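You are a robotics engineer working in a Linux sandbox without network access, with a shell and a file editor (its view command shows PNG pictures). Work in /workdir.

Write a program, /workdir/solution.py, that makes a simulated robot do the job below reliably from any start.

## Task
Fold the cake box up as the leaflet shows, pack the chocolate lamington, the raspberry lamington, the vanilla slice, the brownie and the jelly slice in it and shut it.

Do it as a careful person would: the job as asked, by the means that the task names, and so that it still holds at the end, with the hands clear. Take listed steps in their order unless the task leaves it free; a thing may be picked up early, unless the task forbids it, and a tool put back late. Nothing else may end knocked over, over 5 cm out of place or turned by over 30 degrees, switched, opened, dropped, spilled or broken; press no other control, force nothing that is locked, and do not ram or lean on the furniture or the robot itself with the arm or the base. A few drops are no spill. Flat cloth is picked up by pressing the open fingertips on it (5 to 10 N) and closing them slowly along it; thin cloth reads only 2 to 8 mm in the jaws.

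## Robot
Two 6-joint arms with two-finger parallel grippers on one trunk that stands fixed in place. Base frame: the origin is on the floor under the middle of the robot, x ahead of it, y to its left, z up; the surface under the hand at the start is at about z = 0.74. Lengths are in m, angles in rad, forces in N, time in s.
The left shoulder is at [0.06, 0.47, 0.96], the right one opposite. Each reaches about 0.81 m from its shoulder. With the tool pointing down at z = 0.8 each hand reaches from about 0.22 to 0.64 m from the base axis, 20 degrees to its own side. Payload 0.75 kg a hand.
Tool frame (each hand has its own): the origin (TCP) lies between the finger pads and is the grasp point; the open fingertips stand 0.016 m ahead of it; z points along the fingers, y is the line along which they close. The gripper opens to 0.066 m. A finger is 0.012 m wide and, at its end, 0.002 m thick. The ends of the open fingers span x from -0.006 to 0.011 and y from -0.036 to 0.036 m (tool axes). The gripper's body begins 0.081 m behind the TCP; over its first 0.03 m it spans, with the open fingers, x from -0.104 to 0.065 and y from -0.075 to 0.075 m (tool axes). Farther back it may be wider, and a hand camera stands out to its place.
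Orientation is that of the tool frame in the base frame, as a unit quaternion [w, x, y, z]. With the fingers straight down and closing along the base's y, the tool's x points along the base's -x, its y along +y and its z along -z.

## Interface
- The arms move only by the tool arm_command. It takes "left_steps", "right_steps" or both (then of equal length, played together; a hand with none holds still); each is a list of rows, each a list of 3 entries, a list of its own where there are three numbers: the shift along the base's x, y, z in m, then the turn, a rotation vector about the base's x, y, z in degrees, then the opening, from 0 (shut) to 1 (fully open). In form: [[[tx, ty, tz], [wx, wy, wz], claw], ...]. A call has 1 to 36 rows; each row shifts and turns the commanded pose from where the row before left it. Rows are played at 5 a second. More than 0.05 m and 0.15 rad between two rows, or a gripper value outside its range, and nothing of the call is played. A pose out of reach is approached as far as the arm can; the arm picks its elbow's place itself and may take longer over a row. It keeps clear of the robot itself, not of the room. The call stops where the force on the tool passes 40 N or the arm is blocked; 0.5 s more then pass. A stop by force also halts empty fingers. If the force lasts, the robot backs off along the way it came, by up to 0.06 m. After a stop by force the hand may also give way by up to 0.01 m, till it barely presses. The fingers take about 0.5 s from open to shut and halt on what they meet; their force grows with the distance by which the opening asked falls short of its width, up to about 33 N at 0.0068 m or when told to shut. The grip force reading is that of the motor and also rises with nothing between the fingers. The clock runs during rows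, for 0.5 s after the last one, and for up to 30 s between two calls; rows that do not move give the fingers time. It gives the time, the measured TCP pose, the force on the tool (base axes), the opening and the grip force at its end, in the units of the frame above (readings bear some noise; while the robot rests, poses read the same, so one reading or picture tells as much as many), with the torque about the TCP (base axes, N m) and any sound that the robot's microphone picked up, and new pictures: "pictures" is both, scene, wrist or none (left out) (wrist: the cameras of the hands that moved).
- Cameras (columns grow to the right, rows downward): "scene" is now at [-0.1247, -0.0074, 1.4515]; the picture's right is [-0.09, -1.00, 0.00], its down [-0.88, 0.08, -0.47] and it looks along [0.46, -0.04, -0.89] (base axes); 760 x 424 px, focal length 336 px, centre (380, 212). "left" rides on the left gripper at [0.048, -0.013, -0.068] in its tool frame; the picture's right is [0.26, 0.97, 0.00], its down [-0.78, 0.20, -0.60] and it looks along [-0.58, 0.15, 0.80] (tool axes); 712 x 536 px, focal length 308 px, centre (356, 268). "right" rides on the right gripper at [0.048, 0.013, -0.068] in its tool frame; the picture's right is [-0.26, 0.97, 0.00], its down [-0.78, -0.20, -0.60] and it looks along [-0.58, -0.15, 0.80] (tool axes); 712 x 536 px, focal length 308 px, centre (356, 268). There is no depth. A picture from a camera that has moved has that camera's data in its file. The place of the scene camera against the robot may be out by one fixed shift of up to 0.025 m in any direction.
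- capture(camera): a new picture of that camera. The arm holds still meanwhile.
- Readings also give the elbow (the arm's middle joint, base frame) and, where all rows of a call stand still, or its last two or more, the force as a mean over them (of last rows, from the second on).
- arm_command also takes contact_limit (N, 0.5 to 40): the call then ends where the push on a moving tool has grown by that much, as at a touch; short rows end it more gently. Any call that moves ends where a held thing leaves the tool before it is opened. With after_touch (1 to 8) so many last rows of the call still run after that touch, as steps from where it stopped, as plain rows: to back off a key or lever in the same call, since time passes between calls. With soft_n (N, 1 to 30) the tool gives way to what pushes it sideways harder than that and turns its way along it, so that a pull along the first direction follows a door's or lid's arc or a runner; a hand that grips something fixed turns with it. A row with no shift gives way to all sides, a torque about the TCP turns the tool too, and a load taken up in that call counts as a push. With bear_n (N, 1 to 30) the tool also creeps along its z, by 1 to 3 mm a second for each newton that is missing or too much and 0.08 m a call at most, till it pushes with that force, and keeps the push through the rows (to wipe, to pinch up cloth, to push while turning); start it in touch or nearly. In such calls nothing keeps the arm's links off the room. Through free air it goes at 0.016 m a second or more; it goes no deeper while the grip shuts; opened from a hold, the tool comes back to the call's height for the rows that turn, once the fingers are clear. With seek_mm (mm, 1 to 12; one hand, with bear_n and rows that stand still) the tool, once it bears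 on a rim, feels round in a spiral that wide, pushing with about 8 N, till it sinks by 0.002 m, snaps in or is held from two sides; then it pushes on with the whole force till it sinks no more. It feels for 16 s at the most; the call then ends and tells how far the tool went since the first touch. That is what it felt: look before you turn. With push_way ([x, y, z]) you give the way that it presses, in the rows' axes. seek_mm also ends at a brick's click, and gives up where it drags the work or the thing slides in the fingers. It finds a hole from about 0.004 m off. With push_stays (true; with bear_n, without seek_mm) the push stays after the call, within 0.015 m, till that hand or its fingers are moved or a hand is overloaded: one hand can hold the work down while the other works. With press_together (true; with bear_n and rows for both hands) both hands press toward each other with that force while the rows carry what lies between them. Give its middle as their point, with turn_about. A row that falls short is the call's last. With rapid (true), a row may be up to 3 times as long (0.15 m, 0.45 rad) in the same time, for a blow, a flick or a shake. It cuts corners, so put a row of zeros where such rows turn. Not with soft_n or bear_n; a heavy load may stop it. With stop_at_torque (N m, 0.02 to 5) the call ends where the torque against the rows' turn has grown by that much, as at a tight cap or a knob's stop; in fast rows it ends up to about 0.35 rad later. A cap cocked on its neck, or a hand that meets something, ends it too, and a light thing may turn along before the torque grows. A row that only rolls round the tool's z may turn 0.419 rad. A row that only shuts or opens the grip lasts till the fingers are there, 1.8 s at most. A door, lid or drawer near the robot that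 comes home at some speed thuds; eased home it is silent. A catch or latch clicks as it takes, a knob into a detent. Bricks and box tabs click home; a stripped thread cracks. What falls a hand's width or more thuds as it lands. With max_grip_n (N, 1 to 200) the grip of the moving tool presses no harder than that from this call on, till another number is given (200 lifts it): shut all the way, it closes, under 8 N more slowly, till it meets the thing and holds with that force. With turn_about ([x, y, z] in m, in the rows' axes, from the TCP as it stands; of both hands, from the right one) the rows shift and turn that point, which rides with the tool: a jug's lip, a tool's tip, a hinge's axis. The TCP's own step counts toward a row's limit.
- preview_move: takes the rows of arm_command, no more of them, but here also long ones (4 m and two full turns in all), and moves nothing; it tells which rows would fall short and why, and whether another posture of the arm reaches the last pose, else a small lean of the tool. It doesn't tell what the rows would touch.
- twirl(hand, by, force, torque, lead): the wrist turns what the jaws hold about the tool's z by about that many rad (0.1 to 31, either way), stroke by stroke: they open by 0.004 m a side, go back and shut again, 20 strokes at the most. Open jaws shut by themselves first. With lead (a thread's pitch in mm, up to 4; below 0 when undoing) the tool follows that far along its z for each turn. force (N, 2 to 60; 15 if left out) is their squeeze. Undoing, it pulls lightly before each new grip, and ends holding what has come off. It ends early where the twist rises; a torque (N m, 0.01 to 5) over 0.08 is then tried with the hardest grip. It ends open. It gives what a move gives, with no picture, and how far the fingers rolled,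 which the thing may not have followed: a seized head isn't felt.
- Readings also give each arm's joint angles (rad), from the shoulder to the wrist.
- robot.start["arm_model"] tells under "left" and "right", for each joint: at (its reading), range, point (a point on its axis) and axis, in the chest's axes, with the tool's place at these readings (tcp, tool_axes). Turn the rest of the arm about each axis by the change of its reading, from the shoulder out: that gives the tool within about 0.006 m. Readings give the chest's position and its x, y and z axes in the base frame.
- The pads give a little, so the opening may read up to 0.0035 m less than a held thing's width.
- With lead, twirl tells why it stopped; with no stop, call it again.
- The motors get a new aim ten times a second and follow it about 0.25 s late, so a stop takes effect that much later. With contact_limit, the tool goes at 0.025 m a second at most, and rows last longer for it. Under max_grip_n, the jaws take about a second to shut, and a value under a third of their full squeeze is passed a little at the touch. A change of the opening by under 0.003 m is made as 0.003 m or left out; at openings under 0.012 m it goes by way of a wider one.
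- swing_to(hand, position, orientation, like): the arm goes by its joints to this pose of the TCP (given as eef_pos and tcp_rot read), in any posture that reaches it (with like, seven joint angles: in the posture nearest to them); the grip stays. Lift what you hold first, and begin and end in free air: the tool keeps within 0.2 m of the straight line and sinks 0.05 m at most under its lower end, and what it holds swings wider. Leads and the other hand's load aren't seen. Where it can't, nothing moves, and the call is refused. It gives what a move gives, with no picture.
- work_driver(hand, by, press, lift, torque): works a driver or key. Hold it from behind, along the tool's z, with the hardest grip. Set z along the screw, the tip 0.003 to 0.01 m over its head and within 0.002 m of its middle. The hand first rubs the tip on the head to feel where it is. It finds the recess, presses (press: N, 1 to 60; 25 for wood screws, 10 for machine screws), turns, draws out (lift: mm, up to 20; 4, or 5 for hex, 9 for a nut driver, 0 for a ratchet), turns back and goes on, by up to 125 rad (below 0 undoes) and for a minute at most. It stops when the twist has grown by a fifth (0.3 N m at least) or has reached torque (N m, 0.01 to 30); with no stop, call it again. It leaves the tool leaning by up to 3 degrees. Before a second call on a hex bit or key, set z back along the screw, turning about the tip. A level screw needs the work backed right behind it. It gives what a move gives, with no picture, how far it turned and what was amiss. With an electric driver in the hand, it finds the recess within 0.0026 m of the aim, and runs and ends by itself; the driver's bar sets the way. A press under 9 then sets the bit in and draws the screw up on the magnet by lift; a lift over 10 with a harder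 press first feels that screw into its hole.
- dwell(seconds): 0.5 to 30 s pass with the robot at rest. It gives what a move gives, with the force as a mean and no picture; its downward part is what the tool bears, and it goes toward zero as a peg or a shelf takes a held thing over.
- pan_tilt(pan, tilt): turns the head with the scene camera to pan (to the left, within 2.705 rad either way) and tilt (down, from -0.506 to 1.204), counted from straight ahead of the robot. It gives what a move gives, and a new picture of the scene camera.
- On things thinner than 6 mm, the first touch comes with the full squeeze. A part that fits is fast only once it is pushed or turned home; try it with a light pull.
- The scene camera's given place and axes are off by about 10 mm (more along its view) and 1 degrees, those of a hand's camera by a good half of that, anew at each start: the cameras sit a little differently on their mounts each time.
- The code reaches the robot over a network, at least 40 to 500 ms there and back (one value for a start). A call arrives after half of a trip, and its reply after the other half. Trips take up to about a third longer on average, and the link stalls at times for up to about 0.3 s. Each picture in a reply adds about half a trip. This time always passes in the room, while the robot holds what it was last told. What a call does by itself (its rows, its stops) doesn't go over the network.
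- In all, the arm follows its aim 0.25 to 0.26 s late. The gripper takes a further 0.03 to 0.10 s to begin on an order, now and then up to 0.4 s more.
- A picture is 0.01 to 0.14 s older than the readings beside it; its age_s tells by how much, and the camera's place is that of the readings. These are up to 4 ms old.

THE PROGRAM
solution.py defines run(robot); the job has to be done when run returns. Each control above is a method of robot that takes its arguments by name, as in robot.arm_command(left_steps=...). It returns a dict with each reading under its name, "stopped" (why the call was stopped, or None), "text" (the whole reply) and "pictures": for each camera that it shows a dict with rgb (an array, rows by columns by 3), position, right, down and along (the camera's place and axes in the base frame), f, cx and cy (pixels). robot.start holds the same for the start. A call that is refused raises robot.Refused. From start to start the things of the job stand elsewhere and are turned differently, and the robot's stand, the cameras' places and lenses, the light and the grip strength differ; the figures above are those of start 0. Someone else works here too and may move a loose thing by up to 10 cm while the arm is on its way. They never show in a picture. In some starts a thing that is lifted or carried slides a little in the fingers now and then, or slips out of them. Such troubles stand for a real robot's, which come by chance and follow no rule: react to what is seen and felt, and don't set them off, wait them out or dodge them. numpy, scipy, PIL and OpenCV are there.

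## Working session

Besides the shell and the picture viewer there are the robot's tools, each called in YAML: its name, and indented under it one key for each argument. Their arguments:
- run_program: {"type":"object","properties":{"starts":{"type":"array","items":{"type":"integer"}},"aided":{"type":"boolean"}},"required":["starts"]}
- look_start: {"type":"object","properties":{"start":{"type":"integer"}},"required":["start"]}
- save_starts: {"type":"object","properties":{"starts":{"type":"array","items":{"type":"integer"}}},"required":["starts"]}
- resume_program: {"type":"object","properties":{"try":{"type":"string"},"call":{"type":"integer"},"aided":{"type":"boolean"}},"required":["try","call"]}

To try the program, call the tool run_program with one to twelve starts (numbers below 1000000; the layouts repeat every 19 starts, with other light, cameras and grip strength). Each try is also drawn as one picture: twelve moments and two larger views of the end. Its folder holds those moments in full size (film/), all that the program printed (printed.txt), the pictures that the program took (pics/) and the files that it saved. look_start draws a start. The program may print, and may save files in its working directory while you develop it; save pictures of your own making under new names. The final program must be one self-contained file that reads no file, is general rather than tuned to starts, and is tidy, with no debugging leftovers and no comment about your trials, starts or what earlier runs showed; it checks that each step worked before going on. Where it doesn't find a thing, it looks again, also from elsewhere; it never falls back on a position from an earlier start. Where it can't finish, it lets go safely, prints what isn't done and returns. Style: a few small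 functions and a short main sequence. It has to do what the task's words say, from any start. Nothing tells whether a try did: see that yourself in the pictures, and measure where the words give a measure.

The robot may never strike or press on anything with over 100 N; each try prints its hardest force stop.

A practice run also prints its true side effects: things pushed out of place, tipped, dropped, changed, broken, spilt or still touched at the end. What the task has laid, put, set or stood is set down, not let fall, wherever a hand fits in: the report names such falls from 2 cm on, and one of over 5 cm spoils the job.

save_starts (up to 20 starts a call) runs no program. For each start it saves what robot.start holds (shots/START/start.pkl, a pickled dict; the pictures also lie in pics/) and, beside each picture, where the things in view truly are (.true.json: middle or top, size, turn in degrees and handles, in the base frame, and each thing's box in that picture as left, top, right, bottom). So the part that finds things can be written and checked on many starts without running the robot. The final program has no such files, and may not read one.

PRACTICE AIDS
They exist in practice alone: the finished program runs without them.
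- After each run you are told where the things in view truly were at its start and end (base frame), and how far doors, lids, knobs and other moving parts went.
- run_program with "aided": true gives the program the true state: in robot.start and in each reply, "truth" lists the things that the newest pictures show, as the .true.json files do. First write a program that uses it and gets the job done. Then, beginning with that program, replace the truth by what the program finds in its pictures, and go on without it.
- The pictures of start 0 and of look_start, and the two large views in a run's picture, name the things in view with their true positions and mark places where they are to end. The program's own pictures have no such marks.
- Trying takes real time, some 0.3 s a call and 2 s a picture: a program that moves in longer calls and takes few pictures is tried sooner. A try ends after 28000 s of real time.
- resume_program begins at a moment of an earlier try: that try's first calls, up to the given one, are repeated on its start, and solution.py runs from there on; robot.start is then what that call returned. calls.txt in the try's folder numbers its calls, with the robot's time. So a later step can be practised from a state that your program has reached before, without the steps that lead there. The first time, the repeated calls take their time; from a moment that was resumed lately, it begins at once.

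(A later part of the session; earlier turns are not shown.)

```bash
cd /workdir; cat c3_rig.py
```

```text
# ---------------------------------------------------------------- the arms

ROBOT_FRONT = 175
# Balls that cover the gripper with its cameras: x, y, z from the point between the fingertips, and radius.
HAND = np.array([(0, 0, -30, 30), (0, 50, -70, 22), (0, -50, -70, 22), (0, 55, -98, 25), (0, -55, -98, 25), (0, 0, -98, 25),
                 (38, 0, -87, 25), (-85, 0, -119, 30), (0, 0, -140, 42), (0, 0, -190, 42)])


def hand_balls(poses):
    return np.array([carry(T, HAND[:, :3]) for T in poses])


def steps(rows):
    """What arm_command takes to lead through these poses and openings."""
    moves = [gap(a[0] @ inv(TIPS), b[0] @ inv(TIPS)) for a, b in zip(rows, rows[1:])]
    return [[list(d[:3] / 1000), list(d[3:]), float(np.clip(jaws / 66, 0, 1))] for d, (_, jaws) in zip(moves, rows[1:])]


class Arm:
    """Kinematics of one arm. Its poses are those of the point between the fingertips."""
    JOINTS = [0, 1, 3, 4, 5, 6]
    STIFFNESS = np.array([43, 265, 227, 10.4, 37, 10.4])    # N m for each rad

    def __init__(self, start, hand):
        model, chest = start['arm_model'][hand], 1000 * (np.array(start['chest position']) - TABLE_Z * Z)
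        self.at, self.range = (np.degrees(model[key])[self.JOINTS] for key in ('at', 'range'))
        self.points = 1000 * np.array(model['point'])[self.JOINTS] + chest
        self.axes = np.array(model['axis'])[self.JOINTS]
        self.axes /= norm(self.axes, axis=1)[:, None]
        tool = Rotation.from_matrix(np.transpose(model['tool_axes'])).as_matrix()
        self.home = pose(tool, 1000 * np.array(model['tcp']) + chest) @ TIPS
        self.shoulder = self.points[1]
        self.range[2, 0] = 22       # a straighter elbow adds no reach

    def forward(self, q):
        """The pose at these joint angles, and how it shifts and turns with each degree of each joint."""
        T, axes, points = np.eye(4), [], []
        for axis, point, angle in zip(self.axes, self.points, q - self.at):
            axes.append(T[:3, :3] @ axis)
            points.append(carry(T, point))
            T = T @ turn(axis, angle, point)
        T = T @ self.home
        return T, np.c_[np.radians(np.cross(axes, T[:3, 3] - np.array(points))), axes].T

    def inverse(self, goal, q):
        """Joint angles near q for this pose; where it is out of reach, for one close to it."""
        weight = np.array([1, 1, 1, 1.5, 1.5, 1.5])
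        for _ in range(40):
            T, J = self.forward(q)
            J, e = J * weight[:, None], gap(T, goal) * weight
            step = np.linalg.solve(J.T @ J + (.002 + 1e-3 * e @ e) * np.eye(6), J.T @ e)
            q = q + step / max(1, abs(step).max() / 20)
            if abs(step).max() < .005:
                break
        return q

    def strain(self, q, push):
        """How far past q the joints must aim for the fingertips to push with this force."""
        return np.degrees(np.degrees(self.forward(q)[1][:3]).T @ push / 1000 / self.STIFFNESS)

    def drawn_in(self, T):
        """This pose, drawn toward the shoulder if the arm would be nearly stretched there."""
        d = carry(T, (-4, 0, -216)) - self.shoulder
        return shift(*d[:2] * min(0, np.sqrt(590 ** 2 - d[2] ** 2) / norm(d[:2]) - 1)) @ T

    def posture(self, goal):
        """The elbow-up joint angles for a pose, with the wrist rolled as little as may be."""
        way = heading(goal[:3, 3] - self.shoulder)
        roll = (heading(-goal[:3, 0] + goal[:3, 2] * goal[2, 0] / (goal[2, 2] - 1)) - way + 180) % 360 - 180
        return self.inverse(goal, np.array([way * self.axes[0, 2], -10, 100, 0, 75, -roll * self.axes[0, 2]]))


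# ---------------------------------------------------------------- what is known, and how it is kept up to date

# Places in the state: each arm's joint offsets and what is left of its error where it now is,
# the error of the scene camera, the box's pose (x, y, z, roll, pitch, yaw) and its crease angles.
OFFSET = {'left': slice(0, 6), 'right': slice(6, 12)}
LOCAL = {'left': slice(12, 18), 'right': slice(18, 24), 'scene': slice(24, 30)}
BOX, ANGLES, STATE = slice(30, 36), slice(36, 50), 50
FINENESS = 1 / np.array([.1, .1, .1, .08, .08, .08])
LOCAL_SPREAD = np.array([2, 2, 2.5, .5, .5, .5])


class Places(dict):
    """Where the board and the cakes stand. A cake that stands in the box goes along with it."""

    def __init__(self, box):
        super().__init__()
        self.box = box

    def __setitem__(self, name, place):
        local = inv(self.box()) @ place
        boxed = (abs(local[:2, 3]) < 92).all()
        super().__setitem__(name, (boxed, local if boxed else place))

    def __getitem__(self, name):
        boxed, place = super().__getitem__(name)
        return self.box() @ place if boxed else place


class Rig:
    """The robot together with a Kalman filter over its own errors and the state of the box."""

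    def __init__(self, robot):
        self.robot, self.now, self.solved = robot, dict(robot.start), {}
        self.arms = {hand: Arm(robot.start, hand) for hand in OFFSET}
        self.x = np.zeros(STATE)
        self.P = np.diag(np.r_[[2.5] * 12, LOCAL_SPREAD, LOCAL_SPREAD, [15] * 3, [1.2] * 3, [.05] * 20] ** 2)
        self.aim = {hand: self.reading(hand) for hand in OFFSET}        # where the motors were told to go
        self.trim = {hand: np.zeros(6) for hand in OFFSET}              # what the aim needs on top to get there
        self.going = {hand: np.zeros(6) for hand in OFFSET}             # which way each joint last moved
        self.jaws = {hand: 66. for hand in OFFSET}
        self.mount, self.gains = {}, {}                                 # the cameras' places and colours
        self.views, self.places = [], Places(self.box)                  # scene pictures; cakes and board
        self.clicked, self.firm = False, ()                             # the tabs, and the creases that they hold

    # readings

    def call(self, control, **arguments):
        self.now.update(getattr(self.robot, control)(**arguments))
        self.clicked |= bool(re.search('heard:.*click', self.now['text']))

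    def joints(self, hand):
        """The joint angles, steadied by the finer reading of the tool's pose."""
        key = (*self.now[hand + '_eef_pos'], *self.now[hand + '_tcp_rot'])
        if key not in self.solved:
            rough = np.degrees(self.now[hand + '_joint angles'])[Arm.JOINTS]
            T, J = self.arms[hand].forward(rough)
            J, e = J * FINENESS[:, None], gap(T, self.reading(hand)) * FINENESS
            self.solved[key] = rough + np.linalg.solve(J.T @ J + 150 * np.eye(6), J.T @ e)
        return self.solved[key]

    def reading(self, hand):
        R = Rotation.from_quat(np.roll(self.now[hand + '_tcp_rot'], -1)).as_matrix()
        return pose(R, 1000 * (np.array(self.now[hand + '_eef_pos']) - TABLE_Z * Z)) @ TIPS

    def tool(self, hand, x=None):
        x = self.x if x is None else x
        return nudge(self.arms[hand].forward(self.joints(hand) + x[OFFSET[hand]])[0], x[LOCAL[hand]])

    def width(self, hand):
        return 1000 * self.now[hand + '_width']

    def force(self, hand):
        return np.array(self.now[hand + '_force'])

    def give(self, hand):
        """About how many mm the arm yields to each newton that it presses down with."""
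        return norm((self.tool(hand)[:3, 3] - self.arms[hand].shoulder)[:2]) ** 2 / 4e5

    # the box

    def box(self, x=None):
        p = (self.x if x is None else x)[BOX]
        return shift(*p[:3]) @ turn(Z, p[5]) @ turn(Y, p[4]) @ turn(X, p[3])

    def frames(self, x=None):
        return panel_frames(self.box(x), (self.x if x is None else x)[ANGLES])

    def bent(self, angles):
        """The panels' frames if these creases stood at other angles."""
        return panel_frames(self.box(), [angles.get(name, self.angle(name)) for name in CREASES])

    def hinge(self, name):
        return self.frames()[PANELS[name][0]] @ flat_hinge(name)

    def angle(self, name):
        return self.x[ANGLES][CREASES.index(name)]

    def outline(self):
        """Points along all edges of the box."""
        return np.concatenate([carry(T, EDGE_POINT[EDGE_PANEL == i][::8]) for i, T in enumerate(self.frames().values())])

    @property
    def ceiling(self):
        """The height at which a hand clears the box."""
        return max(110., self.outline()[:, 2].max() + 42)

    def forget(self, i, value, spread):
        self.P[i, :] = self.P[:, i] = 0
        self.x[i], self.P[i, i] = value, spread ** 2

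    def expect(self, name, angle, spread):
        self.forget(ANGLES.start + CREASES.index(name), angle, spread)

    def disturbed(self, mm=8., degrees=3., moved=np.eye(4)):
        """The box has been handled: moved on the table as given, and by about so much more."""
        T = moved @ self.box()
        self.x[BOX][[0, 1, 5]] = T[0, 3], T[1, 3], heading(T[:3, 0])
        self.P[BOX, BOX] += np.diag([mm, mm, 0, 0, 0, degrees]) ** 2

    # looking

    def capture(self, camera):
        self.call('capture', camera=camera)
        if camera not in self.gains:
            self.gains[camera] = white_balance(self.now['pictures'][camera])
        picture = Picture(self.now['pictures'][camera], self.gains[camera])
        picture.name = camera
        if camera != 'scene' and camera not in self.mount:
            self.mount[camera] = camera_mount(picture, inv(self.reading(camera)) @ picture.given, self.width(camera))
        return picture

    def camera(self, picture, x=None):
        x = self.x if x is None else x
        if picture.name == 'scene':
            return nudge(picture.given, x[LOCAL['scene']])
        return self.tool(picture.name, x) @ self.mount[picture.name]

    def sensitivity(self, picture, x, panels, P, n):
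        """How many pixels each model point moves along n for a unit of each state."""
        camera, frames, name = self.camera(picture, x), self.frames(x), picture.name
        d = (P - camera[:3, 3]) @ camera[:3, :3]
        G = picture.f / d[:, 2:] * np.c_[n, -(n * d[:, :2]).sum(1) / d[:, 2]] @ camera[:3, :3].T

        def rigid(centre):
            return np.c_[G, np.radians(np.cross(P - centre, G))]

        J = np.zeros((len(P), STATE))
        J[:, LOCAL[name]] = -rigid((camera if name == 'scene' else self.tool(name, x))[:3, 3])
        if name != 'scene':
            J[:, OFFSET[name]] = J[:, LOCAL[name]] @ self.arms[name].forward(self.joints(name))[1]
        J[:, BOX] = rigid(x[BOX][:3])
        J[:, BOX][:, 3:] = J[:, BOX][:, 3:] @ turn(Z, x[BOX][5])[:3, :3]
        for i, crease in enumerate(CREASES):
            H = frames[crease] @ flat_hinge(crease)
            J[:, ANGLES.start + i] = -rigid(H[:3, 3])[:, 3:] @ H[:3, 1] * MOVES_WITH[panels, i]
        return J

    def fit(self, picture):
        """Fits the model's edges to those in a picture."""
        x, prior = self.x, inv(self.P)
        for reach in (40, 25, 25, 15, 10, 6, 4, 4):
            panels, P, uv, n, inner = picture.edge_points(self.camera(picture, x), self.frames(x))
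            offset, seen = picture.find_edges(uv, n, reach)
            offset[inner], seen[inner] = picture.find_seams(uv[inner], n[inner], reach)
            seen[inner] &= reach <= (15 if picture.near else 6)
            J, offset = self.sensitivity(picture, x, panels[seen], P[seen], n[seen]), offset[seen]
            step, spread = np.zeros(STATE), max(1, reach / 6)
            for _ in range(6):
                weight = .15 / (spread ** 2 + (offset - J @ step) ** 2)
                information = prior + J.T @ (J * weight[:, None])
                step = np.linalg.solve(information, J.T @ (weight * offset) - prior @ (x - self.x))
            x = x + step
        self.x, self.P = x, inv(information)

    def agreement(self, picture, frames=None):
        """Share of the picture's card and table near the model's outline that is as the model has it."""
        mask = picture.silhouette(self.camera(picture), frames or self.frames())
        band = np.ones((25, 25) if picture.near else (11, 11))
        near = cv2.dilate(mask, band) > 0
        wrong = np.maximum(0, picture.card * (1 - 2. * mask))[near].sum()
        return 1 - wrong / (abs(picture.card[near & (cv2.erode(mask, band) == 0)]).sum() + (10000 if picture.near else 1500))

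    def support(self, picture):
        """How many of the model's edge points the picture bears out, less those that it belies."""
        _, _, uv, n, inner = picture.edge_points(self.camera(picture), self.frames())
        inside, outside = (sample(picture.card, uv + k * n * (1 + picture.near)) for k in (-1.5, 1.5))
        return np.where(inner, np.clip(4 * sample(picture.busy, uv) - 1.2, -1, 1), np.minimum(inside, -outside)).sum()

    def search(self, picture):
        """Finds the box anew in a scene picture, by trying its outline all over the table."""
        camera, (x, y, yaw), found = self.camera(picture), self.x[BOX][[0, 1, 5]], []
        uv = picture.project(camera, np.mgrid[-650:651:5, -650:651:5, 0:1][..., 0].transpose(1, 2, 0) + (x, y, 0))[0]
        card = sample(np.pad(picture.card[1:-1, 1:-1], 1), uv).astype(np.float32)
        for turned in yaw + np.arange(-48, 49, 6):
            mask = picture.silhouette(camera, panel_frames(shift(x, y) @ turn(Z, turned), self.x[ANGLES]))
            shape = sample(mask, uv[45:-45, 45:-45], 0).astype(np.float32)
            match = cv2.matchTemplate(card, 2 * shape - cv2.dilate(shape, np.ones((11, 11))), cv2.TM_CCORR)
            i, j = np.unravel_index(match.argmax(), match.shape)
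            found.append((match[i, j], x + 5 * (i - 45), y + 5 * (j - 45), turned))
        for i, value, spread in zip((0, 1, 5), max(found)[1:], (25, 25, 5)):
            self.forget(BOX.start + i, value, spread)
        self.fit(picture)

    def look(self, camera, load=None):
        """Takes a picture and brings the model up to date with it. The load, given by its corners, is not part of the box."""
        picture, before = self.capture(camera), (self.x.copy(), self.P.copy())
        if load is not None:
            picture.hide(self.camera(picture), load)
        self.disturbed(1, .3)
        self.fit(picture)
        if camera == 'scene' and self.agreement(picture) < .88:
            self.x, self.P = before
            self.search(picture)
        self.note(picture)
        if self.agreement(picture) < .7:
            self.x, self.P = before
            self.rethink(picture)
            raise Astray
        return picture

    def rethink(self, picture):
        """Tries each crease at other angles, in case a single one is why the model does not fit a hand's picture."""
        options = [(self.agreement(picture, self.bent({name: angle})), name, angle)
                   for name in CREASES if picture.near and name not in self.firm for angle in range(0, 101, 10)]
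        if options and max(options)[0] > .86:
            say('rethink', max(options))
            self.expect(*max(options)[1:], 6)
            self.fit(picture)

    def judge(self, *outcomes, hand='left'):
        """Finds out by looking which of these sets of crease angles has come about. The first is the likeliest."""
        pictures, results = [self.capture('scene'), self.capture(hand)], []
        self.disturbed()
        self.P[ANGLES, ANGLES] += np.diag([0 if name in self.firm else 16 if self.angle(name) > 20 else 1 for name in CREASES])
        x, P = self.x, self.P
        for outcome in outcomes:
            self.x, self.P = x.copy(), P.copy()
            for name, angle in outcome.items():
                self.expect(name, angle, 6)
            for picture in pictures:
                self.fit(picture)
            score = sum(self.support(picture) + 300 * self.agreement(picture) for picture in pictures)
            results.append((score + 6 * (not results), self.x, self.P))
        _, self.x, self.P = max(results, key=lambda result: result[0])
        say('judge', *[f"{r[0]:.0f}:{','.join(f'{r[1][ANGLES][CREASES.index(c)]:.0f}' for c in o)}" for r, o in zip(results, outcomes)])
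        self.note(*pictures)
        if min(map(self.agreement, pictures)) < .7:
            raise Astray

    # moving

    def motors(self, hand, goal, q):
        """The angles near q that the motors must read for the fingertips to be at goal."""
        offset = self.x[OFFSET[hand]]
        return self.arms[hand].inverse(nudge(goal, -self.x[LOCAL[hand]]), q + offset) - offset

    def lead(self, hand, angles):
        """Poses to aim at for these joint angles: each joint trails its aim by its friction."""
        arm, last, poses = self.arms[hand], self.joints(hand), []
        for q in angles:
            reach = norm((arm.forward(q)[0][:3, 3] - arm.shoulder)[:2])
            self.going[hand], last = np.clip(self.going[hand] + (q - last) / .15, -1, 1), q
            poses.append(arm.forward(q + self.going[hand] * [.1, .33 + reach / 1200, .3, .1, .1, .1])[0])
        return poses

    def rows(self, hand, way, mm, degrees):
        """The aim and the opening before and after each row, on a way through (pose as read, opening) waypoints."""
        rows = [(self.aim[hand], self.jaws[hand])]
        for T, jaws in way:
            last, was = rows[-1]
            d = gap(last, nudge(T, self.trim[hand]))
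            n = int(max(norm(d[:3]) / mm, norm(d[3:]) / degrees) - .01) + 1
            rows += [(nudge(last, u * d), was + u * (jaws - was)) for u in np.arange(1, n + 1) / n]
        return rows

    def play(self, ways, mm=10., degrees=4., **options):
        """Moves one or both hands through waypoints as read. Tells whether they got through unhindered."""
        rows = {hand: self.rows(hand, way, mm, degrees) for hand, way in ways.items()}
        count, before = max(map(len, rows.values())), {hand: self.joints(hand) for hand in ways}
        rows = {hand: r + r[-1:] * (count - len(r)) for hand, r in rows.items()}
        for first in range(0, count - 1, 36):
            self.call('arm_command', **{h + '_steps': steps(r[first:first + 37]) for h, r in rows.items()}, **options)
            short = re.search(r'out of reach.*?row (\d+).*?short by ([\d.]+) m and ([\d.]+) rad', self.now['text'])
            hindered = bool(self.now['stopped']) or 'out of reach' in self.now['text']
            if hindered:
                break
        for hand in ways:
            self.aim[hand], self.jaws[hand] = rows[hand][-1]
            if short and not self.now['stopped']:
                asked = rows[hand][first + int(short[1])][0]
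                d, most = gap(asked, self.reading(hand)).reshape(2, 3), (1000 * float(short[2]), np.degrees(float(short[3])))
                self.aim[hand] = nudge(asked, (d.T * np.minimum(1, most / (norm(d, axis=1) + 1e-9))).T.ravel())
            elif hindered:
                self.aim[hand], self.trim[hand] = self.reading(hand), np.zeros(6)
            kept, i = np.exp(-norm(self.joints(hand) - before[hand]) / 60), LOCAL[hand]
            self.x[i] *= kept
            self.P[i, :] *= kept
            self.P[:, i] *= kept
            self.P[i, i] += np.diag((1.02 - kept ** 2) * LOCAL_SPREAD ** 2)
        return not hindered

    def solve(self, hand, poses):
        angles = [self.joints(hand)]
        for goal in poses:
            angles.append(self.motors(hand, goal, angles[-1]))
        return angles[1:]

    def margin(self, hand, poses, floor=-30.):
        """By how much the joints keep inside their ranges and the hand off the robot; below 0 if out of reach."""
        arm = self.arms[hand]
        x, _, z = (hand_balls(poses) - HAND[:, 3:]).T
        q, least = None, (x - ROBOT_FRONT + np.clip(z - 190, 0, 30)).min()
        for goal in poses:
            if least < floor:
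                break
            q = self.motors(hand, goal, arm.posture(goal) if q is None else q)
            missed = norm(gap(arm.forward(q + self.x[OFFSET[hand]])[0], nudge(goal, -self.x[LOCAL[hand]])))
            least = min(least, *(q - arm.range[:, 0]), *(arm.range[:, 1] - q), q[4] - 15, 180 if missed < 1 else -missed)
        return least

    def as_read(self, hand, way):
        poses, jaws, pushes = zip(*[(*waypoint, 0 * Z)[:3] for waypoint in way])
        angles = [q + self.arms[hand].strain(q, push) for q, push in zip(self.solve(hand, poses), pushes)]
        return list(zip(self.lead(hand, angles), jaws))

    def move(self, hand, *way, **options):
        """Moves a hand through waypoints: (pose, opening), or (pose, opening, force to push with).

        Where a push proves too hard, it goes on from there with a lighter one.
        """
        for _ in range(3):
            if self.play({hand: self.as_read(hand, way)}, **options):
                return True
            if all(len(waypoint) < 3 for waypoint in way):
                break
            reached = np.argmin([norm(gap(self.tool(hand), T)) + abs(jaws - self.width(hand)) for T, jaws, *_ in way])
            way = [(T, jaws, *[.65 * f for f in push]) for T, jaws, *push in way[reached:]]
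        return False

    def wait(self, seconds):
        self.call('dwell', seconds=max(.5, seconds))

    def grip(self, hand, jaws, newtons=200):
        self.jaws[hand] = jaws
        self.play({hand: [(nudge(self.aim[hand], -self.trim[hand]), jaws)]}, max_grip_n=newtons)

    def settle(self, hand, goal, jaws, tolerance=1., tries=3):
        """Goes to a pose in free air and corrects what the soft joints fall short of it."""
        if not self.move(hand, (goal, jaws), mm=15):
            return False
        for _ in range(tries):
            error = gap(self.tool(hand), goal)
            say(error, end='', level=2)
            if norm(error[:3]) < tolerance and norm(error[3:]) < tolerance:
                break
            self.trim[hand] = np.clip(self.trim[hand] + error, -15, 15)
            self.move(hand, (goal, jaws))
        say(gap(self.tool(hand), goal), level=2)
        return norm(gap(self.tool(hand), goal)[:3]) < 5

    def press(self, hand, goal, jaws, newtons):
        """Presses the fingertips down at this pose till the motors bear about this force. Gives the push that does it."""
        asked = newtons - 22
        for _ in range(6):
            self.move(hand, (goal, jaws, -asked * Z), mm=5)
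            missing = newtons - self.force(hand)[2]
            if missing < 2.5:
                break
            asked += min(.8 * missing, 12)
        return asked

    def unwind(self, hand):
        """Lifts a hand whose wrist is straight or bent back, and swings it by its joints into the usual posture."""
        arm, q = self.arms[hand], self.joints(hand)
        self.play({hand: [(arm.forward(q - u * np.array([0, 20, 10, 0, 0, 0]))[0], self.jaws[hand]) for u in np.linspace(0, 1, 6)]}, 30, 8)
        goal = arm.drawn_in(shift(*self.reading(hand)[:2, 3], self.ceiling + 100) @ DOWN)
        T, like = goal @ inv(TIPS), np.insert(np.radians(arm.posture(goal)), 2, 0)
        self.call('swing_to', hand=hand, position=list(T[:3, 3] / 1000 + TABLE_Z * Z), like=list(like),
                  orientation=list(np.roll(Rotation.from_matrix(T[:3, :3]).as_quat(), 1)))
        self.aim[hand], self.trim[hand] = goal, np.zeros(6)

    def travel(self, hand, goal, jaws=66., height=None):
        """Goes to a pose by way of a safe height, turning the joints evenly."""
        arm = self.arms[hand]
        for _ in range(3):
            if self.joints(hand)[4] < 12:
                self.unwind(hand)
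            up, over = (arm.drawn_in(shift(z=max(0, (height or self.ceiling) - T[2, 3])) @ T) for T in (self.tool(hand), goal))
            q0, q1 = self.motors(hand, up, self.joints(hand)), self.motors(hand, over, arm.posture(over))
            a, b = (arm.forward(q)[0][:3, 3] for q in (q0, q1))
            angles = [q0]
            for u in np.linspace(0, 1, int(abs(q1 - q0).max() // 7) + 2)[1:]:
                q = q0 + u * (q1 - q0)
                angles.append(arm.inverse(arm.drawn_in(pose(arm.forward(q)[0][:3, :3], a + u * (b - a))), q))
            poses = self.lead(hand, angles + [self.motors(hand, goal, q1)])
            self.trim[hand] *= [.5, .5, 1, .5, .5, .5]
            way = [(T, jaws if i else self.jaws[hand]) for i, T in enumerate(poses)]
            if self.play({hand: way}, 35, 8, **({'max_grip_n': 200} if jaws else {})) or norm(gap(self.tool(hand), goal)) < 25:
                return
        raise Failed(f'the way of the {hand} hand is blocked')

    def park(self, hand):
        rest = shift(340, 600 if hand == 'left' else -450, 260) @ DOWN
        if norm(gap(self.tool(hand), rest)) > 50:
            self.travel(hand, rest, height=max(self.ceiling, 200))
```

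```bash
cd /workdir; cat c3_room.py; cat w8.py; python3 w8.py 2>&1 | tail -50; grep -n "STEP lock_front" -A8 runs/077_start1030/log.txt | cut -c1-2500
```

```text
# ---------------------------------------------------------------- making room for a step

class Room:
    """The table's near edge and a height map of what stands on it, from the scene pictures."""
    CELLS = np.mgrid[100:900:5, -500:950:5, 0:1][..., 0].transpose(1, 2, 0)

    def __init__(self, rig):
        table, card, x = False, False, self.CELLS[..., 0]
        for picture in rig.views:
            uv = picture.project(rig.camera(picture), self.CELLS)[0]
            red, warm, light = (sample(picture.colour[..., i], uv) for i in range(3))
            table = table | (light > -.55) & (red < .07)
            card = card | (light > -.7) & (red >= .07) & (red < .5) & (warm > .01) & (x < 680)
        self.edge = min(320, np.percentile(x[opened(table, 7).argmax(0), 0][60:240], 30))
        free = opened(~opened(~(table | card), 2), 5)
        parts = cv2.connectedComponents(free.astype(np.uint8), connectivity=4)[1]
        free = parts == np.bincount(parts[parts > 0]).argmax()
        board = (abs(carry(inv(rig.places['board']), self.CELLS)[..., :2]) - (75, 135)).max(2)
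        tall = opened(~free & (x > 320) & (board > 35), 7)
        depth = np.cumsum(tall, 0) * tall - cv2.distanceTransform((~tall).astype(np.uint8), cv2.DIST_L2, 5)
        self.height = np.maximum(8.5 * depth, 40 - 2 * np.maximum(board, 0))

    def clearance(self, points):
        """About how far these points are from the things on the table."""
        return (points[..., 2] - sample(self.height, (points[..., 1::-1] - self.CELLS[0, 0, 1::-1]) / 5)) / 2

    def margin(self, poses):
        """By how much a hand at these poses clears those things, and keeps over the table where it works low."""
        low = [T[0, 3] - self.edge for T in poses if T[2, 3] < 50]
        return min([(self.clearance(hand_balls(poses)) - HAND[:, 3]).min() + 8, *low])


MASS_CENTRE = (0, 77, 0)


def approach(rig, goal, height=None):
    """Brings the open left hand to a pose near the box, and makes sure that the box is still there."""
    before = rig.box()
    rig.travel('left', goal, 66, height)
    rig.disturbed(6, 1.5)
    rig.look('scene')
    rig.look('left')
    if norm(gap(before, rig.box()) * [1, 1, 1, 0, 0, 3]) > 25:
        raise Astray


def inspect(rig):
    """Looks at the whole box from above."""
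    rig.travel('left', shift(*carry(rig.box(), (-30, 0, rig.ceiling + 60))) @ turn(Y, 15) @ DOWN)
    rig.look('left')


def take(rig, grip, jaws=30.):
    """Comes down on an upright wall, at a pose given against the box, and grips it."""
    approach(rig, shift(z=60) @ rig.box() @ grip)
    goal = rig.box() @ grip
    rig.settle('left', shift(z=34) @ goal, jaws, 1.5)
    rig.move('left', (goal, jaws))
    rig.grip('left', 0)


def drag(rig, goal):
    """Slides the flat blank to a place on the table under two fingertips, which go abreast so that both bear on it."""
    way = (heading(gap(rig.box(), goal)) + 90) % 180 - 90
    grasp = turn(Z, np.clip(way, -60, 60) - heading(rig.box()[:3, 0])) @ shift(z=3) @ DOWN
    approach(rig, shift(z=60) @ rig.box() @ grasp)
    rig.settle('left', shift(z=6) @ rig.box() @ grasp, 66, 2)
    here, d = rig.box() @ grasp, gap(rig.box(), goal)[:2]
    push = rig.press('left', here, 66, 19) * -Z
    before, extra = rig.tool('left'), np.zeros(2)
    say(rig.st('left'), end='')
    for shares in (np.linspace(.1, 1, 10), [1], [1]):
        rig.move('left', *[(shift(*u * d + extra) @ here, 66, push) for u in shares])
        moved = gap(before, rig.tool('left'))[:2]
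        extra += np.clip(d - moved, -25, 25)
        say(rig.st('left'), end='')
    rig.disturbed(8, 3, shift(*moved))
    rig.move('left', (rig.tool('left'), 66, push / 2), (rig.tool('left'), 66), (shift(z=70) @ rig.tool('left'), 66))


def path_to(rig, goal):
    return [nudge(rig.box(), u * gap(rig.box(), goal)) for u in np.linspace(0, 1, 5)]


def side_grips(rig, goal):
    """The ways in which the left hand can take the box to this pose by an upright side, with their margins."""
    sides = [PANELS[side][1][0] for side in ('right side', 'left side') if rig.angle(side) > 60]
    grips = [shift(x, 0, 32) @ turn(X, lean) @ turn(Z, yaw) @ DOWN for x in sides for yaw in (90, -90) for lean in (0, -20)]
    ways = [[T @ grip for T in path_to(rig, goal)] for grip in grips]
    return [(rig.margin('left', way[::2], 0) - way[0][2, 2] * 30 - 30, way) for way in ways]


def shove(rig, goal):
    """Takes the box by a side and sets it down at this pose."""
    way = max(side_grips(rig, goal), key=lambda grip: min(15, grip[0]))[1]
    take(rig, inv(rig.box()) @ way[0])
    before = rig.tool('left')
    rig.move('left', *[(shift(z=3) @ T, 0) for T in way], (way[-1], 0), mm=15)
    say('shove', rig.st('left'), end='')
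    rig.disturbed(5, 2, rig.tool('left') @ inv(before))
    rig.grip('left', 30)
    rig.move('left', (shift(z=50) @ rig.tool('left'), 30), (shift(z=90) @ rig.tool('left'), 66), mm=20)


def is_flat(rig):
    return max(rig.angle('right side'), rig.angle('left side')) < 60


def best_place(rig, tasks, cost):
    """The cheapest place for the box at which each task (hand, {style: poses}) can be done in one of its styles."""
    room, here, outline, flat = Room(rig), rig.box(), rig.outline(), is_flat(rig)
    yaws = [heading(here[:3, 0])] if flat else range(-24, 33, 8)
    places = [shift(x, y) @ turn(Z, yaw) for x in range(280, 481, 15) for y in range(0, 441, 15 if flat else 30) for yaw in yaws]
    best, chosen = -np.inf, None
    for place in [here] + sorted(places, key=cost):
        if 10 - cost(place) <= best:
            break
        M, floor = place @ inv(here), max(best + cost(place), (best + cost(place)) / 10)
        least = min(10, room.clearance(carry(M, outline)).min() + 5, carry(place, MASS_CENTRE)[0] - room.edge - 75)
        if least < 0 and place is not here:
            continue
        styles = []
        for hand, ways in tasks:
            if least > floor:
                margins = {style: min(least, room.margin(M @ way)) for style, way in ways.items()}
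                margins = {style: min(m, rig.margin(hand, M @ ways[style], floor)) for style, m in margins.items() if m > floor}
                styles.append(max(margins, key=margins.get, default=None))
                least = margins.get(styles[-1], -np.inf)
        if least > floor and place is not here:
            passing = [room.clearance(carry(T @ inv(here), outline)).min() for T in path_to(rig, place)]
            way = min(min(passing) - min(0, passing[0]) + 10, 10 if flat else max(m for m, _ in side_grips(rig, place)) + 5)
            least = min(least, way) if way >= 0 else -np.inf
        if least > floor:
            best, chosen = min(least, 10 * least) - cost(place), (place, styles)
    return chosen


def near(x, y, yaw=0.):
    """A cost for places of the box that favours one at which the left arm has a good posture."""
    return lambda place: norm([place[0, 3] - x, (place[1, 3] - y) / 2, 2 * (heading(place[:3, 0]) - yaw)]) / 8


def arrange(rig, cost, *tasks, bother=5):
    """Moves the box, if that is worth the bother, to where the tasks can be done. Gives the style for each."""
    here = rig.box()

    def effort(place):
        d = gap(here, place)
        return cost(place) + (bother + norm(d * [1, 1, 0, 0, 0, 2]) / 80 if d.any() else 0)

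    place, styles = best_place(rig, [(hand, {k: np.array(v) for k, v in ways.items()}) for hand, ways in tasks], effort)
    say('arrange', here[:2, 3], '->', place[:2, 3], f'{heading(place[:3, 0]):.0f}', styles)
    for _ in range(3):
        if norm(gap(rig.box(), place)[:2]) < 14 and (is_flat(rig) or abs(gap(rig.box(), place)[5]) < 5):
            break
        (drag if is_flat(rig) else shove)(rig, place)
        rig.look('scene')
        rig.look('left')
        say('arranged', gap(place, rig.box()))
    return styles
from lk import *
import re
def tab(run,st,a,b):
    S=pickle.load(open(f'runs/{run:03d}_start{st}/states.pkl','rb')); out=[]; y0=None
    for n in range(a,b+1):
        if n not in S: continue
        s=pickle.loads(S[n]); T=s['T']; A=np.array([T.get('cake box '+c,{'now':0})['now'] for c in CREASES]); bb=T['cake box']
        class R: start={**START,**s['now']}
        if y0 is None: am=looks(run,st)[0]
        R.start['arm_model']=am
        rig=Rig(R); rig.x=s['state']['x']; h=Jaws(rig,lambda: rig.hinge('front wall'),camera_side=(-1,0,0))
        d=carry(inv(rig.box()),1000*(np.array(bb['centre'])-[0,0,.74]))[1]; y0=d if y0 is None else y0
        e=carry(panel_frames(np.eye(4),A)['inner wall'],(0,-205.5,-1.5)); t=carry(inv(rig.box())@h.F,h.tip(-1))
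        out.append(f"s{d-y0:.0f} {A[6]:.0f}/{A[7]:.0f}/{A[8]:.0f} t{t[1]-e[1]-d+y0:.0f},{t[2]-e[2]:.0f}")
        if n==a: head=f'{A[0]:.0f},{A[1]:.0f} ears {A[2]:.0f},{A[3]:.0f}'
    print(st,head,' | '.join(out))
for run in (77,70):
  for d in sorted(glob.glob(f'runs/{run:03d}_start*')):
    st=int(d.split('start')[1]); t=open(d+'/log.txt').read(); m=re.search(r'lock\s+\[(\d+)\]',t)
    if m: n=int(m[1]); tab(run,st,n,n+6)
1024 77,80 ears 79,80 s0 52/38/2 t-17,-5 | s0 50/58/6 t-6,-6 | s-0 67/55/5 t-10,-11 | s1 80/55/5 t-14,-10 | s11 86/54/6 t-15,-9 | s20 92/55/6 t-16,-7 | s39 92/56/7 t-16,-7
1030 77,79 ears 79,79 s0 52/38/1 t-16,-6 | s0 52/62/7 t-8,-9 | s9 68/51/4 t-13,-18 | s33 69/46/3 t-14,-24 | s58 67/43/2 t-14,-29 | s83 64/42/2 t-13,-34 | s104 61/41/2 t-9,-34
1037 80,82 ears 80,82 s0 52/39/2 t-16,-5 | s0 52/61/6 t-7,-7 | s0 69/56/5 t-11,-11 | s8 79/56/5 t-14,-11 | s14 87/56/6 t-16,-10 | s24 92/57/7 t-16,-8 | s41 92/58/8 t-15,-7
1042 79,84 ears 79,83 s0 52/39/2 t-16,-4 | s0 54/56/5 t-6,-8 | s-0 67/58/5 t-10,-11 | s1 81/59/5 t-12,-9 | s11 86/59/6 t-13,-8 | s21 91/59/7 t-14,-7 | s39 91/59/9 t-13,-6
1052 79,81 ears 79,81 s0 53/38/2 t-17,-6 | s1 52/58/6 t-7,-8 | s1 67/58/6 t-10,-11 | s3 79/56/6 t-13,-11 | s11 88/56/6 t-15,-9 | s22 92/56/8 t-16,-8 | s40 92/57/8 t-15,-7
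1062 80,79 ears 80,79 s0 51/39/2 t-17,-6 | s2 53/57/5 t-9,-9 | s2 65/59/5 t-11,-12 | s4 78/60/5 t-15,-10 | s10 87/60/6 t-16,-8 | s20 92/60/7 t-16,-7 | s39 92/60/8 t-16,-6
1064 77,78 ears 79,78 s0 48/39/2 t-19,-6 | s0 48/59/5 t-8,-7 | s3 61/62/6 t-12,-12 | s5 73/64/6 t-16,-10 | s11 84/62/7 t-17,-8 | s22 90/62/7 t-16,-6 | s43 90/61/7 t-16,-7
1072 80,81 ears 80,80 s0 52/41/2 t-16,-4 | s0 52/62/6 t-6,-6 | s-0 69/58/5 t-10,-9 | s5 80/59/5 t-13,-9 | s16 85/58/6 t-14,-7 | s23 91/59/6 t-13,-5 | s38 92/60/7 t-12,-4
1096 80,83 ears 80,82 s0 52/40/1 t-16,-4 | s0 53/57/5 t-5,-6 | s0 66/58/5 t-9,-9 | s1 80/58/5 t-12,-8 | s9 87/58/6 t-12,-7 | s20 92/58/8 t-14,-6 | s37 91/58/10 t-14,-6
38 79,81 ears 79,80 s0 52/41/1 t-12,-5 | s1 52/60/5 t-4,-7 | s2 66/60/5 t-9,-10 | s6 76/60/5 t-11,-9 | s12 85/60/6 t-12,-8 | s22 91/60/6 t-13,-6 | s36 92/61/7 t-12,-6
49 79,81 ears 80,81 s0 52/38/1 t-16,-6 | s1 51/61/6 t-7,-8 | s1 67/60/6 t-11,-11 | s2 80/60/6 t-14,-9 | s10 88/59/6 t-14,-8 | s22 92/58/8 t-14,-6 | s39 92/60/9 t-14,-6
55 78,81 ears 79,81 s0 52/40/1 t-14,-7 | s0 54/61/6 t-7,-9 | s1 71/57/5 t-13,-12 | s7 80/57/5 t-15,-12 | s15 87/57/6 t-17,-10 | s26 92/58/6 t-17,-8 | s42 92/58/7 t-16,-7
13 79,82 ears 79,82 s0 52/39/1 t-17,-7 | s0 53/60/6 t-9,-10 | s0 69/58/6 t-13,-13 | s4 81/56/5 t-17,-12 | s11 90/56/6 t-18,-10 | s25 92/56/12 t-19,-8 | s42 92/57/11 t-18,-8
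2 78,81 ears 79,80 s0 50/39/2 t-15,-6 | s0 49/63/6 t-8,-9 | s1 66/62/6 t-13,-12 | s2 78/62/6 t-15,-10 | s12 86/61/7 t-16,-8 | s22 92/61/7 t-16,-6 | s38 92/61/8 t-14,-5
39 81,82 ears 81,81 s0 52/40/2 t-10,-5 | s1 53/62/6 t-5,-8 | s2 70/59/5 t-11,-12 | s8 81/59/5 t-15,-11 | s15 88/59/6 t-16,-9 | s23 92/60/8 t-17,-7 | s39 92/61/8 t-15,-6
42 75,81 ears 79,80 s0 44/41/2 t3,-3 | s1 47/65/8 t3,-5 | s2 69/57/6 t-6,-13 | s6 78/58/5 t-9,-12 | s12 86/57/6 t-11,-10 | s23 92/57/6 t-11,-9 | s39 92/58/7 t-11,-8
43 79,83 ears 79,82 s0 52/42/2 t-15,-6 | s0 54/62/5 t-7,-8 | s1 69/62/5 t-11,-10 | s5 78/62/5 t-12,-9 | s13 85/62/6 t-13,-7 | s20 91/62/6 t-13,-6 | s37 92/62/7 t-12,-5
44 77,82 ears 78,81 s0 52/40/2 t-17,-6 | s1 53/58/5 t-8,-9 | s2 66/60/5 t-12,-11 | s4 78/60/5 t-14,-10 | s11 86/60/6 t-15,-8 | s21 92/60/7 t-15,-7 | s39 92/60/8 t-14,-6
45 78,81 ears 79,81 s0 52/38/1 t-16,-6 | s-0 52/59/6 t-7,-8 | s1 69/56/6 t-12,-12 | s5 81/56/5 t-16,-11 | s10 91/56/6 t-17,-9 | s23 92/58/8 t-16,-7 | s40 92/59/8 t-15,-6
46 77,80 ears 78,80 s0 52/41/1 t-14,-7 | s1 54/60/5 t-8,-9 | s2 70/59/5 t-14,-12 | s13 78/58/5 t-17,-13 | s20 86/58/5 t-18,-11 | s28 92/59/6 t-19,-8 | s43 92/60/8 t-17,-7
49 79,81 ears 79,80 s0 52/40/1 t-17,-6 | s0 52/63/6 t-7,-9 | s2 65/61/6 t-11,-11 | s3 78/61/6 t-13,-9 | s11 88/60/6 t-15,-8 | s22 92/60/9 t-15,-6 | s38 92/61/9 t-14,-6
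54 78,81 ears 78,80 s0 52/41/1 t-11,-6 | s0 54/63/6 t-7,-8 | s1 68/65/6 t-12,-9 | s3 80/62/6 t-14,-8 | s12 86/61/6 t-14,-7 | s21 92/61/7 t-14,-6 | s38 92/62/7 t-13,-5
55 79,82 ears 79,81 s0 52/42/1 t-17,-2 | s0 53/63/5 t-6,-6 | s1 68/60/5 t-11,-9 | s6 78/60/5 t-13,-9 | s14 86/60/6 t-14,-7 | s22 91/61/6 t-14,-5 | s38 91/61/6 t-11,-5
37:STEP lock_front () 238
38-arrange [388.5 333.9] -> [388.5 333.9] 2 [0]
39- <240 s0.98 b3,-4 y-0 WT=38~46 IW=1~-7 LID=0~-5> <241 l0.98 b3,-4 y0 WT=38~46 IW=1~-7 LID=0~-5>lock  [245](-0,-175,106 w66 g0 F-3,1,-0 b3,-4,0 y0 LFE=79 FW=52 WT=38) [251](2,-49,64 w66 g0 F0,-0,2 b4,100,-1 y-1 RFE=81 LFE=81 FW=61 WT=41) [252](-2,-39,44 w63 g0 F-4,3,1 b2,115,0 y-1 FW=57) [253](0,-32,54 w60 g0 F0,-1,-5 b2,120,0 y-1 RFE=79 LFE=79) [254](1,-43,41 w60 g0 F1,-0,4 b2,120,0 y-1 FW=52 WT=39) [255](-0,-35,49 w60 g0 F1,-1,-4 b3,123,0 y0 ) [256](-1,-42,39 w60 g0 F1,-1,3 b3,123,0 y0 ) [257](-5,-46,29 w53 g0 F-0,-1,3 b3,123,0 y0 ) [258](-7,-53,24 w44 g0 F-0,-1,2 b3,123,0 y0 ) [259](-8,-60,18 w34 g0 F2,-2,1 b3,123,0 y0 ) [260](-9,-67,13 w22 g0 F3,-2,-2 b3,123,0 y0 ) [261](-9,-78,15 w10 g0 F5,-3,-4 b3,123,0 y0 )rock  [263](-9,-82,17 w0 g26 F4,-4,-0 b3,123,0 y0 FW=40 WT=64 IW=7)rock  [264](-9,-81,16 w0 g26 F4,-2,1 b3,123,0 y0 FW=33 WT=80 IW=9)rock  [265](-7,-81,18 w0 g26 F3,-1,2 b3,123,0 y0 FW=29 WT=92)rock  [266](-6,-83,19 w0 g26 F0,-0,4 b3,123,0 y0 FW=26 WT=98)judge 596:56,54,60 534:102,71,107 576:68,59,79 591:55,44,30 -555:55,48,-6
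40- <272 s0.92 l0.87 b2,20 y-0 RS=77~78 LS=77~79 RFE=79~79 LFE=78~79 RBE=-7~-6 FW=40~56 WT=52~54 IW=1~60 BW=-0~4 LID=0~-4>
41:STEP lock_front () 272
```

```bash
cd /workdir; cat dev.py | head -120; cat exp_full.py; cat mk.py; cat last.sh
```

```text
# ================================================================ development only
import pickle, base64, time
np.set_printoptions(precision=1, suppress=True, linewidth=200)
SHORT = dict(zip(CREASES, 'RS LS RFE LFE RBE LBE FW WT IW BW LID FL RW LW'.split()))
KEEP = ('clicked', 'x', 'P', 'aim', 'trim', 'going', 'jaws', 'mount', 'firm', 'gains')


class Spy:
    def __init__(s, robot, n0, T):
        s.r, s.n, s.T, s.start, s.Refused, s.log, s.rig = robot, n0, T, robot.start, robot.Refused, {}, None
        s.take(robot.start)

    def take(s, r):
        for t in r.get('truth', []): s.T[t['name']] = t

    def __getattr__(s, name):
        def call(**k):
            if s.rig: s.rig.snap()
            r = getattr(s.r, name)(**k); s.n += 1; s.take(r)
            for l in r['text'].split('\n'):
                if l.strip() and not l.startswith(('taken', 'time_s', 'left_', 'right_', 'chest', 'head pan', 'left joints allow', 'right joints allow', 'stops so far', 'picture')):
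                    say(f'  [{s.n}] ' + l.replace('hand out of reach, approached as far as the arm can', 'OOR')[:120])
            return r
        return call


class Dev(Rig):
    def __init__(s, robot):
        st = min(pickle.loads(base64.b64decode(RESUME)), key=lambda S: sum(norm(np.subtract(S['now'][k], robot.start[k])) for k in ('left_eef_pos', 'right_eef_pos', 'left_tcp_rot'))) if RESUME else None
        spy = Spy(robot, st['n'] if st else 0, st['T'] if st else {})
        s.looks = []; s.seen = {}
        if st:
            spy.start = {**st['now'], **robot.start, 'arm_model': st['now']['arm_model'], 'chest position': st['now']['chest position']}
        super().__init__(spy); spy.rig = s; s.spy = spy
        if st:
            old = st['state'].pop('places'); s.__dict__.update(st['state']); s.__dict__.pop('ceiling', 0)
            if 'gains' not in st['state']: s.gains = {c: 1 for c in ['scene', *s.mount]}
            for k, v in old.items(): s.places[k] = v
            for n, data in st.get('views', {}).items():
                p = Picture({**data, 'rgb': cv2.imdecode(data['rgb'], 1)}, s.gains.get('scene', 1)); p.name = 'scene'; p.n = n; s.views.append(p); s.seen[n] = data

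    def snap(s):
        extra = {k: v for k, v in s.__dict__.items() if k in KEEP or k in getattr(Rig, 'MORE', ())}
        extra['places'] = {k: s.places[k] for k in s.places}
        now = {k: v for k, v in s.now.items() if k not in ('pictures', 'truth', 'text')}
        now.update({k: s.spy.start[k] for k in ('arm_model', 'chest position')})
        s.spy.log[s.spy.n] = pickle.dumps(dict(n=s.spy.n, T=s.spy.T, now=now, state=extra, vn=[getattr(p, 'n', None) for p in s.views]))

    def play(s, *a, **k):
        s.snap(); keep = s.spy.rig; s.spy.rig = None
        try: return super().play(*a, **k)
        finally: s.spy.rig = keep

    def truth(s):
        T = s.spy.T
        if 'cake box' not in T: return np.r_[s.x[BOX][:3], s.x[BOX][5]], s.x[ANGLES]
        b = T['cake box']
        return np.r_[1000 * (np.array(b['centre']) - [0, 0, .7415]), b['yaw']], np.array([T.get('cake box ' + c, {'now': 0})['now'] for c in CREASES])

    def squeeze(self, hand):
        return self.now[hand + '_grasp_force']

    def A(s):
        a, last = s.truth()[1], getattr(s, 'shown', np.zeros(14)); new = abs(a - last) > 1.5; s.shown = np.where(new, a, last)
        return ' '.join(f'{SHORT[c]}={v:.0f}' for c, v, n in zip(CREASES, a, new) if n)

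    def st(s, hand, F=None, k=0):
        F = s.box() if F is None else F; p = carry(inv(F) @ s.tool(hand), [0, k * s.width(hand) / 2, 0]); f = F[:3, :3].T @ s.force(hand)
        b = s.truth()[0]; d = carry(inv(s.box()), b[:3])
        return (f' [{s.spy.n}]({p[0]:.0f},{p[1]:.0f},{p[2]:.0f} w{s.width(hand):.0f} g{s.squeeze(hand):.0f} F{f[0]:.0f},{f[1]:.0f},{f[2]:.0f}'
                f' b{d[0]:.0f},{d[1]:.0f},{b[2]:.0f} y{b[3] - s.x[BOX][5]:.0f} {s.A()})')

    def capture(s, camera):
        p = super().capture(camera); p.n = s.spy.n
        if camera == 'scene': s.seen[p.n] = p.data = {**s.now['pictures'][camera], 'rgb': cv2.imencode('.jpg', s.now['pictures'][camera]['rgb'], [1, 95])[1]}
        s.looks.append(dict(n=s.spy.n, camera=camera, x=s.x.copy(), P=s.P.copy(), mount=dict(s.mount), now={k: v for k, v in s.now.items() if k not in ('text', 'truth')}, T=dict(s.spy.T)))
        s.looks[-1]['now']['pictures'] = {camera: {k: v for k, v in s.now['pictures'][camera].items() if k != 'rgb'}}
        return p

    def note(s, *pictures):
        b, a = s.truth(); d = carry(inv(s.box()), b[:3]); e = s.x[ANGLES]
        say(f' <{s.spy.n}', *[f'{p.name[0]}{s.agreement(p):.2f}' for p in pictures], f'b{d[0]:.0f},{d[1]:.0f} y{b[3] - s.x[BOX][5]:.0f}',
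            *[f'{SHORT[c]}={t:.0f}~{v:.0f}' for c, t, v in zip(CREASES, a, e) if abs(t - v) > 3.5 or len(pictures) > 1 and max(abs(t), abs(v)) > 3.5 and c not in s.firm], end='>')
        for p in pictures:
            im = np.ascontiguousarray(np.clip(p.rgb[..., ::-1], 0, 255).astype(np.uint8))
            _, _, uv, _, inner = p.edge_points(s.camera(p), s.frames())
            for u, i in zip(uv, inner): cv2.circle(im, tuple(np.round(u).astype(int)), int(p.near), (255, 0, 0) if i else (255, 0, 255), -1)
            cv2.imwrite(f'see_{p.n:03d}_{p.name}.jpg', im)

    def done(s):
        s.snap(); pickle.dump({n: s.seen[n] for n in {k for b in s.spy.log.values() for k in pickle.loads(b)['vn']} if n in s.seen}, open('views.pkl', 'wb')); pickle.dump(s.spy.log, open('states.pkl', 'wb')); pickle.dump((s.spy.start['arm_model'], s.looks), open('looks.pkl', 'wb'))


LEVEL, LOG = 1, None
def say(*a, level=1, **k):
    if level <= LEVEL: print(*a, **k, file=LOG, flush=True)


def run(robot):
    global LOG
    LOG = open('log.txt', 'w')
    rig = Dev(robot); t0 = time.time(); print(time.strftime('%X'))
    try: trial(rig)
    except Failed as e: print('FAILED', e)
    finally: rig.done(); rig.shown = np.zeros(14); print(rig.A(), 'real', round(time.time() - t0), 'cpu', round(time.process_time()), 'calls', rig.spy.n)


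def cakes(rig):
    b = rig.truth()[0]; B = inv(shift(*b[:3]) @ turn(Z, b[3]))
    for n in SLOTS:
        t = rig.spy.T.get(n)
        if t: say('\n   ', n[:5], carry(B, 1000 * (np.array(t['centre']) - [0, 0, .74])), round(t['yaw'] - b[3]), 'est err', rig.places[n][:2, 3] - 1000 * np.array(t['centre'][:2]), end='')
    say()

def trial(rig):
    if not RESUME: begin(rig)
    if not rig.firm: fold_sides(rig); fold_front(rig)
    if 'brownie' not in rig.places: fold_back(rig)
    fill(rig); cakes(rig); close(rig); print('DONE')
# usage: mk.py [run start call]...   builds solution.py for experiments (optionally with states of earlier tries)
import sys,glob,pickle,base64,os
L=[]; a=sys.argv[1:]
for run,start,call in zip(a[::3],a[1::3],a[2::3]):
    d=f'runs/{int(run):03d}_start{start}'; S=pickle.loads(pickle.load(open(d+'/states.pkl','rb'))[int(call)])
    if os.path.exists(d+'/views.pkl'): V=pickle.load(open(d+'/views.pkl','rb')); S['views']={n:V[n] for n in S['vn']}
    L.append(S); print(d)
st=base64.b64encode(pickle.dumps(L)).decode() if L else ''
s=''.join(open(f).read() for f in sorted(glob.glob('c[0-9]_*.py')))
open('solution.py','w').write(s+f'\nRESUME={st!r}\n'+open('dev.py').read()+open('exp.py').read())
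import solution
#!/bin/bash
# last.sh cam from to cols scale : montage of the newest run's pictures
P=$(ls -d runs/* | sort | tail -1)/pics
python3 mont.py a.png ${4:-2} 1 ${5:-1} $(ls $P/*$1*.png | sed -n "$2,$3p")
```

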